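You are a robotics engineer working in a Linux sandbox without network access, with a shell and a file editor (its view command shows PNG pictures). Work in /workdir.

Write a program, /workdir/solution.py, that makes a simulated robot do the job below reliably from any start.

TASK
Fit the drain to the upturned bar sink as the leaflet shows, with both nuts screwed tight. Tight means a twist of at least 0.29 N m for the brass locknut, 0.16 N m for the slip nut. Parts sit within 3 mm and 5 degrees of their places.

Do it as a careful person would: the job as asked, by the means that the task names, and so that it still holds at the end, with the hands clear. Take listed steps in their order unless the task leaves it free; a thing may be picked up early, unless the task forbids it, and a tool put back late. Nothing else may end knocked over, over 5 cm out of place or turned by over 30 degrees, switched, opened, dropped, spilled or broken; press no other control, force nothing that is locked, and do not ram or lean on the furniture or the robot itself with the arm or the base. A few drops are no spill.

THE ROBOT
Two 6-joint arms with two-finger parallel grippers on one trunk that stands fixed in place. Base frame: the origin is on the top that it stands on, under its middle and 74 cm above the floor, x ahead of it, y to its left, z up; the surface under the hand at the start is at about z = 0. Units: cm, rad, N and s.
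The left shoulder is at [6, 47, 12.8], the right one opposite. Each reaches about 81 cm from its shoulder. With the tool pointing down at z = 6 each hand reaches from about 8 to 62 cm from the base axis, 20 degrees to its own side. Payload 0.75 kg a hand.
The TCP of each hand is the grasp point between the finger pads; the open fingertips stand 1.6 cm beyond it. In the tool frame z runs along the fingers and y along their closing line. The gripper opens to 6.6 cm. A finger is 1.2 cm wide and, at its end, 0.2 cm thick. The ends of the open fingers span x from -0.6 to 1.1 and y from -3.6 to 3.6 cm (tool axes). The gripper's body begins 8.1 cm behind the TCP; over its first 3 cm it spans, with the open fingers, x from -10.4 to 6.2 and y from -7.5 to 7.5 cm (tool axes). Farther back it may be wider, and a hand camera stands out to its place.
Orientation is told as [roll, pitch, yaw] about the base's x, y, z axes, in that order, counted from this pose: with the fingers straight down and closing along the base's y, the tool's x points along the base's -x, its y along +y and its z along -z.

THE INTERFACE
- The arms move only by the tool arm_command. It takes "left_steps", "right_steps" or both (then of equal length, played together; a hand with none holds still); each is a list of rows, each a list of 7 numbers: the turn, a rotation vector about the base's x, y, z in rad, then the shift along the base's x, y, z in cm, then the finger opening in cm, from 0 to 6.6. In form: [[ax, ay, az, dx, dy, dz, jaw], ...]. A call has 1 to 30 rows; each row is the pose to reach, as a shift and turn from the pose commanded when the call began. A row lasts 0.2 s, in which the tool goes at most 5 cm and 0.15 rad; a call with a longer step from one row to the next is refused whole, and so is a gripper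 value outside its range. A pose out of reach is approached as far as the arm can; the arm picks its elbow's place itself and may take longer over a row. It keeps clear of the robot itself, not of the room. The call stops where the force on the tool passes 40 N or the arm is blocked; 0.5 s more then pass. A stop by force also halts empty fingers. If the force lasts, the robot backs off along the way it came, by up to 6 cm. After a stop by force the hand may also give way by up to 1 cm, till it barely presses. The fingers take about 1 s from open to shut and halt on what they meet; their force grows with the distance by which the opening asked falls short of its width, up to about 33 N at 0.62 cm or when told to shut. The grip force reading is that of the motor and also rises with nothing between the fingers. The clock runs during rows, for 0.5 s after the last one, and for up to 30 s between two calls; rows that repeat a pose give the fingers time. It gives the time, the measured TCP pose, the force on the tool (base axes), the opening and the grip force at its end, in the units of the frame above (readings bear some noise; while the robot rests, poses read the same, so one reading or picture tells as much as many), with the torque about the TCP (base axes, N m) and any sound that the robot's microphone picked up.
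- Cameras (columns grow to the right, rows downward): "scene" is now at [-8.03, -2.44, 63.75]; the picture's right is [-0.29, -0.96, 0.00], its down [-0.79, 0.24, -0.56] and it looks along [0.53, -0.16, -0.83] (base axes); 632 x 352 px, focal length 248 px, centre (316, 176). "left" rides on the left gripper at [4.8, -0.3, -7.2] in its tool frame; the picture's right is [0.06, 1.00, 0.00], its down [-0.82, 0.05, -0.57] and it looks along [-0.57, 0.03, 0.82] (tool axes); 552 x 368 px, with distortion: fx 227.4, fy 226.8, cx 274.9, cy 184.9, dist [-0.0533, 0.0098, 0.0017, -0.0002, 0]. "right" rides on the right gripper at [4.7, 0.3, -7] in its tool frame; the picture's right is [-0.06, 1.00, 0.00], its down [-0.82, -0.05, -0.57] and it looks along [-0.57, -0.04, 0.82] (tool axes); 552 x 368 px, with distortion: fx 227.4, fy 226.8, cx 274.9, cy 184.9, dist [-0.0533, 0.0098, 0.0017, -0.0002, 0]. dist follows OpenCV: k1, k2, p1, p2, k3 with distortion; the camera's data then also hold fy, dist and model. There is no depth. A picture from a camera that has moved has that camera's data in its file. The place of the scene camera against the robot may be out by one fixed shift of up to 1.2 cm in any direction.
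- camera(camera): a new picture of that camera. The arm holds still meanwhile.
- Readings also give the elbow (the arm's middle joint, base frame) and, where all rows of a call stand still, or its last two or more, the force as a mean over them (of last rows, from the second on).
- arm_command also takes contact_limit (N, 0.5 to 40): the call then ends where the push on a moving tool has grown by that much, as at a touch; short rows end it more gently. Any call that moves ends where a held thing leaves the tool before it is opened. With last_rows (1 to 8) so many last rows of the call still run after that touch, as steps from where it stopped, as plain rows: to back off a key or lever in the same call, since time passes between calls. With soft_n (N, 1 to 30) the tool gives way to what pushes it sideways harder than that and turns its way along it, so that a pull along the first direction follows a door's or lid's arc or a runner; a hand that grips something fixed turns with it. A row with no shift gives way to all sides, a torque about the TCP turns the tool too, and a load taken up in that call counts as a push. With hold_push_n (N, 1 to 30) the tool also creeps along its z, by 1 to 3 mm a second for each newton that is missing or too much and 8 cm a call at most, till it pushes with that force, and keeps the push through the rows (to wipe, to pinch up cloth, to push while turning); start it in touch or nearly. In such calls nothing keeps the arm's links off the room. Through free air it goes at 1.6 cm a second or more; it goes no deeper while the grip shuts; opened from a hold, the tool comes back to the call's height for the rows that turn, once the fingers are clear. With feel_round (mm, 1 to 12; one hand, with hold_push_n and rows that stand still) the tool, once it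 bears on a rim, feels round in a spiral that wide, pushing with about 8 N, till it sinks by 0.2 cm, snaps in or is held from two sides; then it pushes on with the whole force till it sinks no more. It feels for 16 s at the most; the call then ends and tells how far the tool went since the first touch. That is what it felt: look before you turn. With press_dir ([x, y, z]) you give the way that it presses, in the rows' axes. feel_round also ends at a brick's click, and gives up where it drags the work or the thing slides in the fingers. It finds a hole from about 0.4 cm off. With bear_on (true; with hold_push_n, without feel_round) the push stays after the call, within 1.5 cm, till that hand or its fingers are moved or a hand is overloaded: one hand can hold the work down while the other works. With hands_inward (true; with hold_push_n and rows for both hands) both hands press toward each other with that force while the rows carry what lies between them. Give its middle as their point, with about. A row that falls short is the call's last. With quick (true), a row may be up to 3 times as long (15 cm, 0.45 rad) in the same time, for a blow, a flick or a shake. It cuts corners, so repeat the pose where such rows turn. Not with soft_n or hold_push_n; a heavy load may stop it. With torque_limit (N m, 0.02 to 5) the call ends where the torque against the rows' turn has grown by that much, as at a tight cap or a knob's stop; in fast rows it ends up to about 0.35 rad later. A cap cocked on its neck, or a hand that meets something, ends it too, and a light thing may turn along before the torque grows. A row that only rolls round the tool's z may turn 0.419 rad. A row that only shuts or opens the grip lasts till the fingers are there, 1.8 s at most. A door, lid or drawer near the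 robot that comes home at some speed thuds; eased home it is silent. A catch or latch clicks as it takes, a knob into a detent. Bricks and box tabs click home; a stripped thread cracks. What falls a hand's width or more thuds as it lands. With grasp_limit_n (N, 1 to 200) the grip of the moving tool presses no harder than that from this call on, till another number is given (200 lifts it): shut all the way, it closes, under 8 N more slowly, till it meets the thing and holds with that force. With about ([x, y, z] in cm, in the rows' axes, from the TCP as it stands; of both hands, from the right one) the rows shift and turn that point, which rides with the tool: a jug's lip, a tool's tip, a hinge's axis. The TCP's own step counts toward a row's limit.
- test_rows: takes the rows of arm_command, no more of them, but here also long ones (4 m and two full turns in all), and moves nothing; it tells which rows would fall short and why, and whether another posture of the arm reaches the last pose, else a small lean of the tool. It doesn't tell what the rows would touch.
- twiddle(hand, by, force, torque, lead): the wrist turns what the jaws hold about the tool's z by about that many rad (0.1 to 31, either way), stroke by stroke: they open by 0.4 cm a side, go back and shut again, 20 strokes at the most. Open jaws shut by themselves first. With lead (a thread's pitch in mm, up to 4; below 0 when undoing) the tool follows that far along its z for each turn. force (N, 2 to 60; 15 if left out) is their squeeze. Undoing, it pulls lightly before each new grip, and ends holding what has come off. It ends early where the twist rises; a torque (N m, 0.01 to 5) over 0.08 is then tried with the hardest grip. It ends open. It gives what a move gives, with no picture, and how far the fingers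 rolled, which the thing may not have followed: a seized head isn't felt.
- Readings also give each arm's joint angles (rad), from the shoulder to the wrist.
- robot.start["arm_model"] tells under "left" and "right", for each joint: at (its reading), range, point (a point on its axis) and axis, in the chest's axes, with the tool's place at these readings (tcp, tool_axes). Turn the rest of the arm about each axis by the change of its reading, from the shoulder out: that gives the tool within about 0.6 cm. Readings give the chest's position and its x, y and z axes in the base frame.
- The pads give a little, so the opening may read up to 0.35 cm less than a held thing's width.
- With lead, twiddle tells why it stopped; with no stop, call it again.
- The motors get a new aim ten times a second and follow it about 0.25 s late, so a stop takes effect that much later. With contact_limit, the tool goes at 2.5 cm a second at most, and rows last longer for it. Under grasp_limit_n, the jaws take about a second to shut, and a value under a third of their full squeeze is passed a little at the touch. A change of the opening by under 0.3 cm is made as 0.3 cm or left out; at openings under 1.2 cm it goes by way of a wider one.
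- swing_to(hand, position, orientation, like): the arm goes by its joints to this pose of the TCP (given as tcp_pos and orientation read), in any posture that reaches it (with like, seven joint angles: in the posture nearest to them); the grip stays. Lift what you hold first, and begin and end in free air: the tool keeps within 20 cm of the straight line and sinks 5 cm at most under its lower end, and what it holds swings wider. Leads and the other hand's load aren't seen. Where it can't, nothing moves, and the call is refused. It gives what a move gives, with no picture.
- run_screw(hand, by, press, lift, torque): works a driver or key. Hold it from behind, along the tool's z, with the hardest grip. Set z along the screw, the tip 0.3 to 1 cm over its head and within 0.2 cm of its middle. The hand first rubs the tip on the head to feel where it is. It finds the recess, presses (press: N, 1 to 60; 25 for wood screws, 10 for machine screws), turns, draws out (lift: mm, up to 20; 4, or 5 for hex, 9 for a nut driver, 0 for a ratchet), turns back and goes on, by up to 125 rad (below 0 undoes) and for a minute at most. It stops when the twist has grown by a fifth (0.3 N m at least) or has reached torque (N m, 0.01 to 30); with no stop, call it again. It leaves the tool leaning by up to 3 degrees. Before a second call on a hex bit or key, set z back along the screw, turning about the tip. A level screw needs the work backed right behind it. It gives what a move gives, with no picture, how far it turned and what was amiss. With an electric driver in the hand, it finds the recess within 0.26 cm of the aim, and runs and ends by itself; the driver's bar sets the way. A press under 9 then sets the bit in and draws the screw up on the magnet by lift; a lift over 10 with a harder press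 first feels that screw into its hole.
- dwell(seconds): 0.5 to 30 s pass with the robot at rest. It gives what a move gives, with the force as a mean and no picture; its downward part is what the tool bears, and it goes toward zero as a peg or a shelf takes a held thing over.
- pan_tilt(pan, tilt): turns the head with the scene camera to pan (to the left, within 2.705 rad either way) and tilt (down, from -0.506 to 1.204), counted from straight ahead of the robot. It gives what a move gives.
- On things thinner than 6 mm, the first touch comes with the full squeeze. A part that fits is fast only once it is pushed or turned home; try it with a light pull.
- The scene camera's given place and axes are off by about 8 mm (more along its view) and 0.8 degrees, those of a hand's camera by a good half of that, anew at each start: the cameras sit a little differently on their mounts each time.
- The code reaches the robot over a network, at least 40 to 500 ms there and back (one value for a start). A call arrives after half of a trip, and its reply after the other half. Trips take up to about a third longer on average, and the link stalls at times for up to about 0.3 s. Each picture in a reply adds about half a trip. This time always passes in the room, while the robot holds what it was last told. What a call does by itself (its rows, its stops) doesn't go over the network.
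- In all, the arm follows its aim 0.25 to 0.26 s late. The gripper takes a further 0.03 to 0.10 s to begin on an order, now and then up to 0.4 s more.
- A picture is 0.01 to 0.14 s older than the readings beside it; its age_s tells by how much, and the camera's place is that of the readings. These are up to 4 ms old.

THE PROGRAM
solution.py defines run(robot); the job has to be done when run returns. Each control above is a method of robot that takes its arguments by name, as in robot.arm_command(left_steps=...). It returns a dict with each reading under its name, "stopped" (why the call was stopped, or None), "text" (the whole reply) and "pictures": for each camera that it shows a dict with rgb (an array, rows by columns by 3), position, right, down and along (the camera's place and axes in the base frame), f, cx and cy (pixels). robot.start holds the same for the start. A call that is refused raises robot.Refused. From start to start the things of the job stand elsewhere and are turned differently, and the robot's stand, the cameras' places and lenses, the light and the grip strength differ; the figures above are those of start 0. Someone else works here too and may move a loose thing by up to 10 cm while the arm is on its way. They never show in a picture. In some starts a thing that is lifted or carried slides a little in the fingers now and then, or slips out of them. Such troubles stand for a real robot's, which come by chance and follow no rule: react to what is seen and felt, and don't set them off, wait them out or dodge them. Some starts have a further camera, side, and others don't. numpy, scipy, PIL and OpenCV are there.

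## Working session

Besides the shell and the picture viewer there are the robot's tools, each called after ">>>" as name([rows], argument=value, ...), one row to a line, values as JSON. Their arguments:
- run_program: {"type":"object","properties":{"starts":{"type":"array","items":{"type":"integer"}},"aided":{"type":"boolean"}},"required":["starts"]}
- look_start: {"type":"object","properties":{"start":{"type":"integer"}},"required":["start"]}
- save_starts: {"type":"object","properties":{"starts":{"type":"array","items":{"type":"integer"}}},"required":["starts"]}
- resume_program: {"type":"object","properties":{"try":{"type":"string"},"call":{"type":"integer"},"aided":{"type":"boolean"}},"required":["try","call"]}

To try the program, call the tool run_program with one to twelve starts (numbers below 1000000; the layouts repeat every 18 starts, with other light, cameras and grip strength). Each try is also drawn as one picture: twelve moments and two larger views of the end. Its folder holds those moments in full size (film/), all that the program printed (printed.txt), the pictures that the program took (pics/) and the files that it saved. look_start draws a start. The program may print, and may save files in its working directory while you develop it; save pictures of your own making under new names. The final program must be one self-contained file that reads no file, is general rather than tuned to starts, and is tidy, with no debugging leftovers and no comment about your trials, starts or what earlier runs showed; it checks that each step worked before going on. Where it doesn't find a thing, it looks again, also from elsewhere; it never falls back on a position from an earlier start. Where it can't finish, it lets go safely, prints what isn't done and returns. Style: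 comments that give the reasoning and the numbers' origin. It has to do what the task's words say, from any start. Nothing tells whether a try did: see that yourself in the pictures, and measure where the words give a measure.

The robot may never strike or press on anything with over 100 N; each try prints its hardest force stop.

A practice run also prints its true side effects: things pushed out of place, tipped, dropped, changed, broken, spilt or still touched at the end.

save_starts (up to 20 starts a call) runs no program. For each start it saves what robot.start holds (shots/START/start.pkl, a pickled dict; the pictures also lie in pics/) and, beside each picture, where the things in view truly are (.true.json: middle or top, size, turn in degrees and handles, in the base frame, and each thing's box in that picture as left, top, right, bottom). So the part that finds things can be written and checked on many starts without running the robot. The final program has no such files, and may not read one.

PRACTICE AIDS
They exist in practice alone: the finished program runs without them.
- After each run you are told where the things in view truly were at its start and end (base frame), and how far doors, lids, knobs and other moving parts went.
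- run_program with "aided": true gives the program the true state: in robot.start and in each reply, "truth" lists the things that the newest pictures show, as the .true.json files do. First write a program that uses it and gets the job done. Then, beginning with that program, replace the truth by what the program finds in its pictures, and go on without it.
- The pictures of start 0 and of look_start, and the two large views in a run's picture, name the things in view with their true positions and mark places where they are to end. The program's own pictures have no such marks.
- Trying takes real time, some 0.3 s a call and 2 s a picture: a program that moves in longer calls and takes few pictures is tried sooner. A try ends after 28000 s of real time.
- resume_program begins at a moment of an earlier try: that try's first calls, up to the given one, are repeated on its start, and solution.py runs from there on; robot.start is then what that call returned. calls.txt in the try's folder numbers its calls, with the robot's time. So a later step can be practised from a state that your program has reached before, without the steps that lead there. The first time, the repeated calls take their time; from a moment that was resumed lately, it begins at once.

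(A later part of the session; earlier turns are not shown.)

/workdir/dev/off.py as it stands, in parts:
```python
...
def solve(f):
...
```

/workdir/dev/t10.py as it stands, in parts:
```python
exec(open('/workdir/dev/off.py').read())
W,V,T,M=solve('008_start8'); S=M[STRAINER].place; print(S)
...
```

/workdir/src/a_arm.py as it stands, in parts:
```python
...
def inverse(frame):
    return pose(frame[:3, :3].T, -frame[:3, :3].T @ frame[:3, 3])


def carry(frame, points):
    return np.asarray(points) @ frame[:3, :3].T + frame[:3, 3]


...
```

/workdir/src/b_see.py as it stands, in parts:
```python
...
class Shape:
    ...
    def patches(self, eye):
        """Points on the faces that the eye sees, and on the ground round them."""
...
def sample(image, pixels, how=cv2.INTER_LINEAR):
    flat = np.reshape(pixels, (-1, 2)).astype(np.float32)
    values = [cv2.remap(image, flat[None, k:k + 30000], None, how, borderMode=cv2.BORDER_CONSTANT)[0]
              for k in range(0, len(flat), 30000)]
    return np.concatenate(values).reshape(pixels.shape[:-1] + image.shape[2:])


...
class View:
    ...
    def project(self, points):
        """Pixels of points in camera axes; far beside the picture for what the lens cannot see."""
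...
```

View /workdir/tmp/m.png

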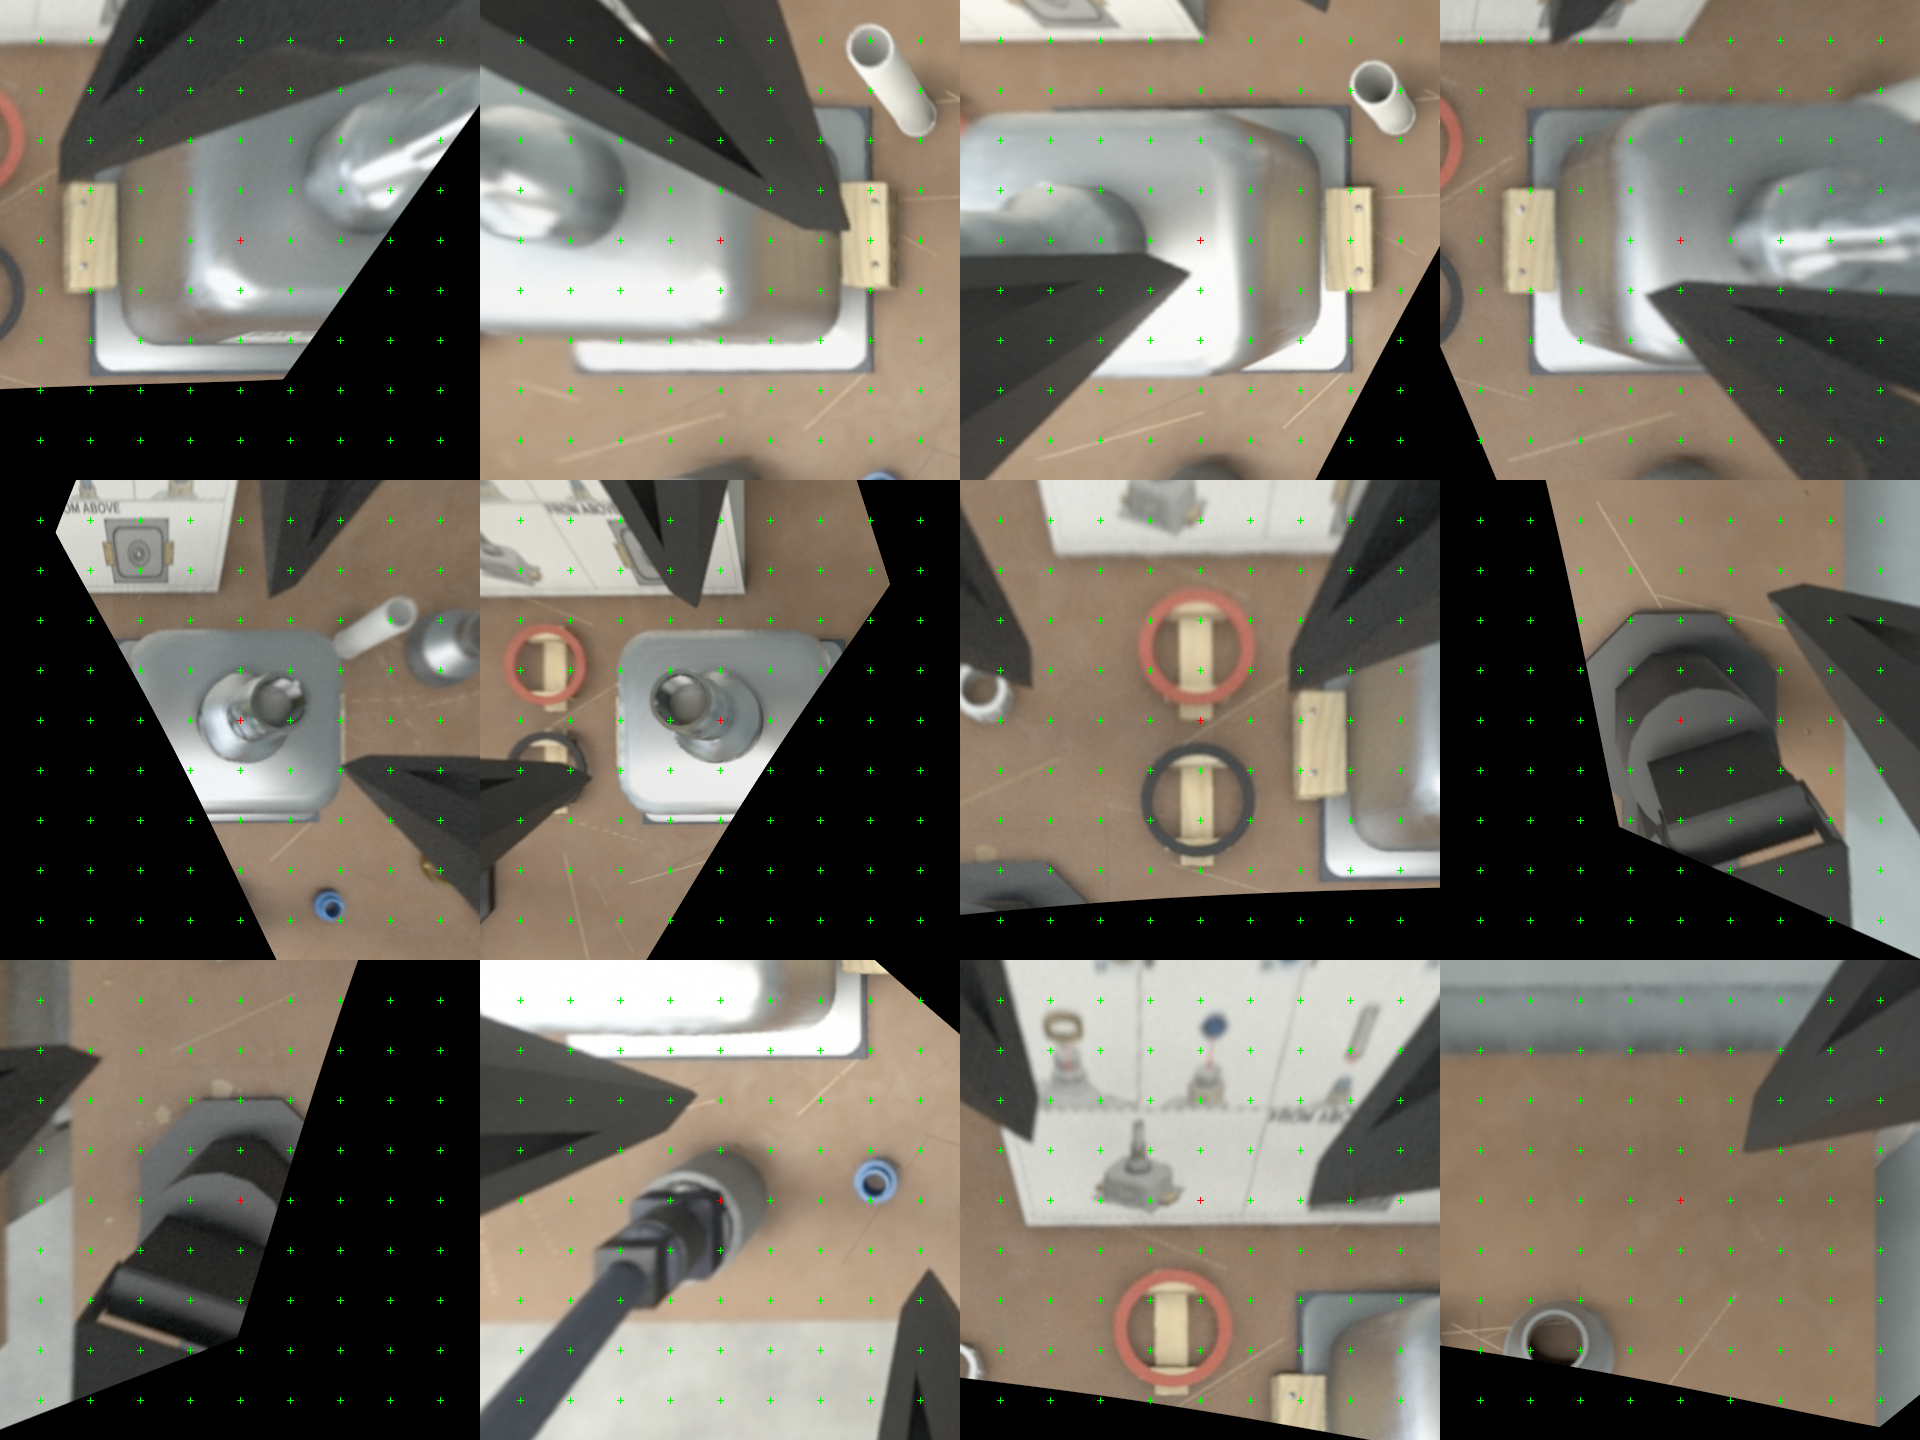

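```bash
cd /workdir; cat > dev/t11.py <<'EOF'
exec(open('/workdir/dev/off.py').read())
# colour statistics on parts and table
for f in '008_start1 008_start8 005_start14 004_start5'.split():
    W,V,T,M=solve(f)
    for sh in (GASKET,RING,LOCKNUT,WASHER,SLIP_NUT,TAILPIECE,CUP):
        out=[]
        for v in V:
            if M.get(sh) not in v.sightings: continue
            logs=np.log(cv2.GaussianBlur(v.image,(0,0),.5)+8); tones=np.dstack([logs[...,0]-logs[...,1],logs[...,1]-logs[...,2],logs[...,1]])
            red,yellow,_=tones.transpose(2,0,1); brown=(v.free>0)&(np.abs(red-0.3)<0.16)&(np.abs(yellow-0.25)<0.2); tb=np.median(tones[brown],0)
            fr=v.sightings[M[sh]].frame; b,g=sh.patches(inverse(fr)[:3,3]); uv=v.project(carry(fr,b)); uv=uv[sample(v.free,uv)>.99]
            if len(uv): out.append(np.r_[np.median(sample(tones,uv),0)-tb,tb])
        if out: o=np.array(out); print(f,sh.name[:5],len(o),'min',o.min(0).round(2),'max',o.max(0).round(2))
EOF
python3 dev/t11.py
```

```text
008_start1 rubbe 6 min [-0.15 -0.16 -0.56  0.25  0.2   4.4 ] max [-0.11 -0.11 -0.38  0.28  0.23  4.64]
008_start1 frict 10 min [ 0.33 -0.03 -0.18  0.25  0.2   4.4 ] max [0.49 0.01 0.04 0.28 0.23 4.63]
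008_start1 lockn 5 min [-0.03  0.34 -0.29  0.26  0.21  4.35] max [0.02 0.4  0.4  0.28 0.25 4.58]
008_start1 seali 4 min [-0.75 -0.67  0.    0.26  0.2   4.35] max [-0.41 -0.46  0.13  0.27  0.25  4.63]
008_start1 slip  5 min [-0.21 -0.18  0.06  0.25  0.2   4.43] max [-0.17 -0.13  0.63  0.27  0.23  4.64]
008_start1 tailp 7 min [-0.21 -0.18  0.37  0.26  0.23  4.35] max [-0.18 -0.17  0.6   0.28  0.25  4.49]
008_start1 press 12 min [-0.24 -0.22 -0.29  0.25  0.21  4.35] max [-0.17 -0.16  0.25  0.28  0.25  4.58]
008_start8 rubbe 10 min [-0.18 -0.2  -0.57  0.19  0.23  4.48] max [-0.13 -0.11 -0.    0.21  0.28  4.9 ]
008_start8 frict 11 min [-0.24 -0.23 -0.13  0.19  0.23  4.48] max [ 0.47 -0.01  0.15  0.21  0.28  4.9 ]
008_start8 lockn 4 min [-0.17 -0.17 -0.37  0.19  0.23  4.39] max [0.04 0.3  0.64 0.21 0.25 4.9 ]
008_start8 seali 5 min [-0.69 -0.65 -0.05  0.19  0.23  4.39] max [-0.46 -0.5   0.03  0.21  0.25  4.9 ]
008_start8 slip  5 min [-0.21 -0.22  0.4   0.2   0.23  4.48] max [-0.18 -0.2   0.64  0.21  0.28  4.69]
008_start8 tailp 10 min [-0.23 -0.21 -0.01  0.2   0.23  4.39] max [-0.18 -0.16  0.49  0.23  0.28  4.8 ]
008_start8 press 8 min [-0.25 -0.24 -0.21  0.2   0.24  4.39] max [-0.2  -0.18  0.12  0.23  0.27  4.8 ]
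005_start14 rubbe 23 min [-0.2  -0.19 -0.65  0.22  0.19  4.36] max [-0.11 -0.11 -0.3   0.24  0.22  4.58]
005_start14 frict 27 min [ 0.3  -0.04 -0.24  0.22  0.19  4.25] max [ 0.51  0.01 -0.02  0.24  0.22  4.66]
005_start14 lockn 13 min [-0.18 -0.08 -0.16  0.21  0.19  4.34] max [0.   0.39 0.69 0.25 0.23 4.69]
005_start14 seali 9 min [-0.72 -0.66 -0.14  0.21  0.19  4.31] max [-0.48 -0.53  0.03  0.25  0.23  4.69]
005_start14 slip  5 min [-0.2  -0.17  0.31  0.23  0.19  4.38] max [-0.19 -0.15  0.51  0.24  0.21  4.52]
005_start14 tailp 14 min [-0.21 -0.18  0.17  0.22  0.21  4.25] max [-0.18 -0.16  0.55  0.25  0.24  4.59]
005_start14 press 30 min [-0.26 -0.22 -0.2   0.21  0.19  4.25] max [-0.18 -0.17  0.15  0.25  0.24  4.69]
004_start5 rubbe 6 min [-0.18 -0.22 -0.72  0.24  0.21  4.48] max [-0.08 -0.08 -0.31  0.27  0.25  4.6 ]
004_start5 frict 6 min [-0.24 -0.24 -0.15  0.24  0.21  4.3 ] max [ 0.49 -0.02  0.16  0.27  0.25  4.6 ]
004_start5 lockn 2 min [0.   0.47 0.06 0.26 0.21 4.58] max [0.01 0.49 0.07 0.26 0.21 4.6 ]
004_start5 seali 2 min [-0.74 -0.67 -0.24  0.27  0.23  4.4 ] max [-0.7  -0.63 -0.02  0.27  0.24  4.54]
004_start5 slip  5 min [-0.22 -0.19  0.32  0.24  0.21  4.3 ] max [-0.17 -0.16  0.6   0.27  0.25  4.59]
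004_start5 tailp 6 min [-0.21 -0.18  0.11  0.26  0.23  4.39] max [-0.19 -0.15  0.67  0.27  0.25  4.53]
004_start5 press 6 min [-0.24 -0.23 -0.    0.26  0.23  4.39] max [-0.22 -0.21  0.15  0.27  0.25  4.54]
```

```bash
cd /workdir && ls . src dev runs && cat src/a_arm.py
```

```text
.:
dev
pics
runs
shots
solution.py
src
start0
tmp

dev:
__pycache__
ba.py
ba2.py
base0.py
e1.py
e2.py
e3.py
e4.py
e5.py
e6.py
geo.py
lathe.py
mont.py
off.py
sfm.py
t1.py
t10.py
t11.py
t2.py
t3.py
t4.py
t5.py
t6.py
t7.py
t8.py
t9.py

runs:
002_start5
003_start5
004_start5
005_start1
005_start14
006_start14
007_start14
008_start1
008_start8

src:
a_arm.py
b_see.py
c_world.py
"""Fit the drain to the upturned bar sink, in the order that the leaflet shows.

The arms' readings are degrees and centimetres off, and the fits leave about a
millimetre.  So every picture of the hand cameras serves two ends: it finds the
parts, which are all bodies of revolution of known outline, and it calibrates
the arm that took it.  Units: cm, rad, N.  Poses are 4 x 4 matrices.
"""
import cv2
import numpy as np
from scipy.linalg import block_diag
from scipy.spatial.transform import Rotation

X, Y, Z = np.eye(3)


class Trouble(Exception):
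    """A step that cannot be finished; the text says why."""


# --------------------------------------------------------------------- poses

def spin(vector):
    return cv2.Rodrigues(np.asarray(vector, float))[0]


def spin_of(matrix):
    return Rotation.from_matrix(matrix).as_rotvec()


def pose(turn=np.eye(3), place=(0, 0, 0)):
    result = np.eye(4)
    result[:3, :3], result[:3, 3] = turn, place
    return result


def moved(start, shift):
    return pose(start[:3, :3], start[:3, 3] + shift)


def inverse(frame):
    return pose(frame[:3, :3].T, -frame[:3, :3].T @ frame[:3, 3])


def carry(frame, points):
    return np.asarray(points) @ frame[:3, :3].T + frame[:3, 3]


def between(first, last, share):
    turn = spin(share * spin_of(last[:3, :3] @ first[:3, :3].T))
    return pose(turn @ first[:3, :3], first[:3, 3] + share * (last[:3, 3] - first[:3, 3]))


def length(vector):
    return np.linalg.norm(vector, axis=-1)


def heading(azimuth, lean=0.0):
    """Tool axes with the fingers down, leaning towards the azimuth about their closing line."""
    return spin(Z * azimuth) @ spin(Y * (np.pi - lean))


# ----------------------------------------------------------------------- arm

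OPEN = 6.6
# Links and joint ranges as robot.start["arm_model"] has them, with the arm straight up.
LINKS = np.array([[0, 0, 0], [5.95, 0, 30], [0, 0, 30], [0, 0, 0], [0, 0, 0], [0, 0, 19.98]])
JOINT_AXES = np.array([Z, Y, Y, Z, Y, Z])
LOWEST = np.array([-3.05, -1.81, 0.22, -3.05, -1.83, -3.05])
HIGHEST = np.array([3.05, 1.22, 3.10, 3.05, 2.19, 3.05])
# A joint comes to rest anywhere within this band of its aim (dry friction, rad) ...
FRICTION = np.array([4.5, 12, 7.5, 2.5, 2, 5]) * 1e-3
# ... and the band's middle hangs below the aim by this much per cm of the weight's lever.
SAG = np.array([0, 0.33, 0.33, 0.5, 0.5, 0]) * 1e-3
# What is unknown about an arm, with its likely size.
OFFSET, FLEX, STAND, TIP, CAM_TURN, CAM_SHIFT = (
    slice(0, 6), slice(6, 12), slice(12, 15), slice(15, 18), slice(18, 21), slice(21, 24))
DOUBT = np.r_[0.02, 0.03, 0.03, 0.05, 0.05, 0.05,  1e-7, 1e-4, 1e-4, 3e-4, 3e-4, 1e-7,
              [0.7] * 3, 0.005, 0.005, 1e-6, [0.007] * 3, [0.45] * 3]


class Arm:
    """One arm: its calibration, and moves that are given as true poses of the TCP."""

    def __init__(self, robot, side):
        self.robot, self.side = robot, side
        self.shoulder = np.array([6, 47 if side == "left" else -47, 12.8])
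        self.error = np.zeros(len(DOUBT))
        self.jaw = OPEN
        self.reply = robot.start
        self.told_mounts = [inverse(self.read_pose()) @ told_pose(robot.start["pictures"][side])]
        self.find_aim()

    def chain(self, angles):
        """The tool's pose at these angles, and each joint's place and axis."""
        turn, place, places, axes = np.eye(3), self.shoulder, [], []
        for angle, axis, link in zip(angles, JOINT_AXES, LINKS):
            places.append(place)
            axes.append(turn @ axis)
            turn = turn @ spin(axis * angle)
            place = place + turn @ link
        return pose(turn, place), np.array(places), np.array(axes)

    def unchain(self, tool):
        """The angles for a pose, elbow up; beyond reach the arm comes out straight."""
        wrist = carry(tool, -LINKS[5]) - self.shoulder
        upper, fore = length(LINKS[1]), length(LINKS[2])
        crank = np.arctan2(LINKS[1, 0], LINKS[1, 2])
        bend = np.arccos(np.clip((wrist @ wrist - upper**2 - fore**2) / (2 * upper * fore), -1, 1))
        swing = np.arctan2(wrist[1], wrist[0])
        lift = np.arctan2(length(wrist[:2]), wrist[2]) - crank - np.arctan2(
            fore * np.sin(bend), upper + fore * np.cos(bend))
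        rest = (spin(Z * swing) @ spin(Y * (lift + bend + crank))).T @ tool[:3, :3]
        return np.array([swing, lift, bend + crank, np.arctan2(rest[1, 2], rest[0, 2]),
                         np.arccos(np.clip(rest[2, 2], -1, 1)), np.arctan2(rest[2, 1], -rest[2, 0])])

    def levers(self, angles):
        """The weight's lever about each joint: the hand, and half as much at the elbow."""
        tool, places, axes = self.chain(angles)
        result = (np.cross(Z, carry(tool, -14 * Z) - places) * axes).sum(1)
        result[1] += 0.5 * np.cross(Z, places[2] - places[1]) @ axes[1]
        return result

    def stand(self):
        return pose(spin(self.error[TIP]), self.shoulder + self.error[STAND]) @ pose(place=-self.shoulder)

    def true_angles(self, angles):
        return angles + self.error[OFFSET] + self.error[FLEX] * self.levers(angles)

    def tool_at(self, angles):
        return self.stand() @ self.chain(self.true_angles(angles))[0]

    def angles_for(self, tool):
        """What the joints read when the tool truly has this pose."""
        angles = self.unchain(inverse(self.stand()) @ tool) - self.error[OFFSET]
        return angles - self.error[FLEX] * self.levers(angles)

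    def spare(self, tool):
        """How far the joints stay from their ends at this pose (rad; below 0: out of reach)."""
        true = self.unchain(inverse(self.stand()) @ tool)
        angles = true - self.error[OFFSET]
        return min(true[2] - LOWEST[2], (angles - LOWEST).min(), (HIGHEST - angles).min())

    @property
    def mount(self):
        return remount(self.told_mounts[0], np.r_[self.error[CAM_TURN], self.error[CAM_SHIFT]])

    def reading(self, name):
        return np.array(self.reply[f"{self.side}_{name}"], float)

    def read_pose(self):
        turn = Rotation.from_euler("xyz", self.reading("orientation")).as_matrix()
        return pose(turn @ heading(0), self.reading("tcp_pos"))

    @property
    def angles(self):
        return self.unchain(self.read_pose())

    @property
    def tool(self):
        return self.tool_at(self.angles)

    def aim_for(self, angles):
        return self.chain(angles - SAG * self.levers(angles))[0]

    def find_aim(self):
        """Rows count from the commanded pose, which no reading gives: infer it."""
        self.aim = self.aim_for(self.angles)

    def rows(self, path):
        return [[*map(float, spin_of(aim[:3, :3] @ self.aim[:3, :3].T)),
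                 *map(float, aim[:3, 3] - self.aim[:3, 3]), float(self.jaw)]
                for aim in map(self.aim_for, path)]

    def play(self, path, **options):
        """Run through joint angles, one set a row.  Tells whether the arm got through."""
        for first in range(0, len(path), 30):
            part = path[first:first + 30]
            self.reply = self.robot.arm_command(**{self.side + "_steps": self.rows(part)}, **options)
            if self.reply["stopped"] or "out of reach" in self.reply["text"]:
                self.find_aim()
                return False
            self.aim = self.aim_for(part[-1])
        return True

    @property
    def aimed(self):
        """The angles round which the arm rests under its present aim."""
        angles = self.unchain(self.aim)
        return angles + SAG * self.levers(angles + SAG * self.levers(angles))

    def eased(self, angles_at, stride):
        """A path sampled into rows that start and end gently and keep a row's limits."""
        tools = [self.chain(angles_at(share))[0] for share in np.linspace(0, 1, 9)]
        size = max(max(length(b[:3, 3] - a[:3, 3]) / stride, length(spin_of(b[:3, :3] @ a[:3, :3].T)) / 0.125)
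                   for a, b in zip(tools, tools[1:]))
        count = int(np.ceil(8 * size))
        speed = np.r_[0.25, 0.5, 0.75, np.ones(max(count - 3, 0)), 0.75, 0.5, 0.25] if count > 1 else [1, 1]
        return [angles_at(share) for share in np.cumsum(speed) / np.sum(speed)]

    def swing(self, tool):
        """Go by the joints, for long ways through free air."""
        first, last = self.aimed, self.angles_for(tool)
        return self.play(self.eased(lambda share: first + share * (last - first), 4.0))

    def line(self, tool, stride=2.0):
        """Go along a straight line."""
        first = self.tool_at(self.aimed)
        return self.play(self.eased(lambda share: self.angles_for(between(first, tool, share)), stride))


def squared_up(frame):
    left, _, right = np.linalg.svd(frame[:3, :3])
    return pose(left @ right, frame[:3, 3])


def told_pose(picture):
    """Where the robot believes the camera of a picture to be."""
    return squared_up(pose(np.c_[picture["right"], picture["down"], picture["along"]], picture["position"]))


def remount(mount, change):
    return pose(spin(change[:3]) @ mount[:3, :3], mount[:3, 3] + change[3:])
```

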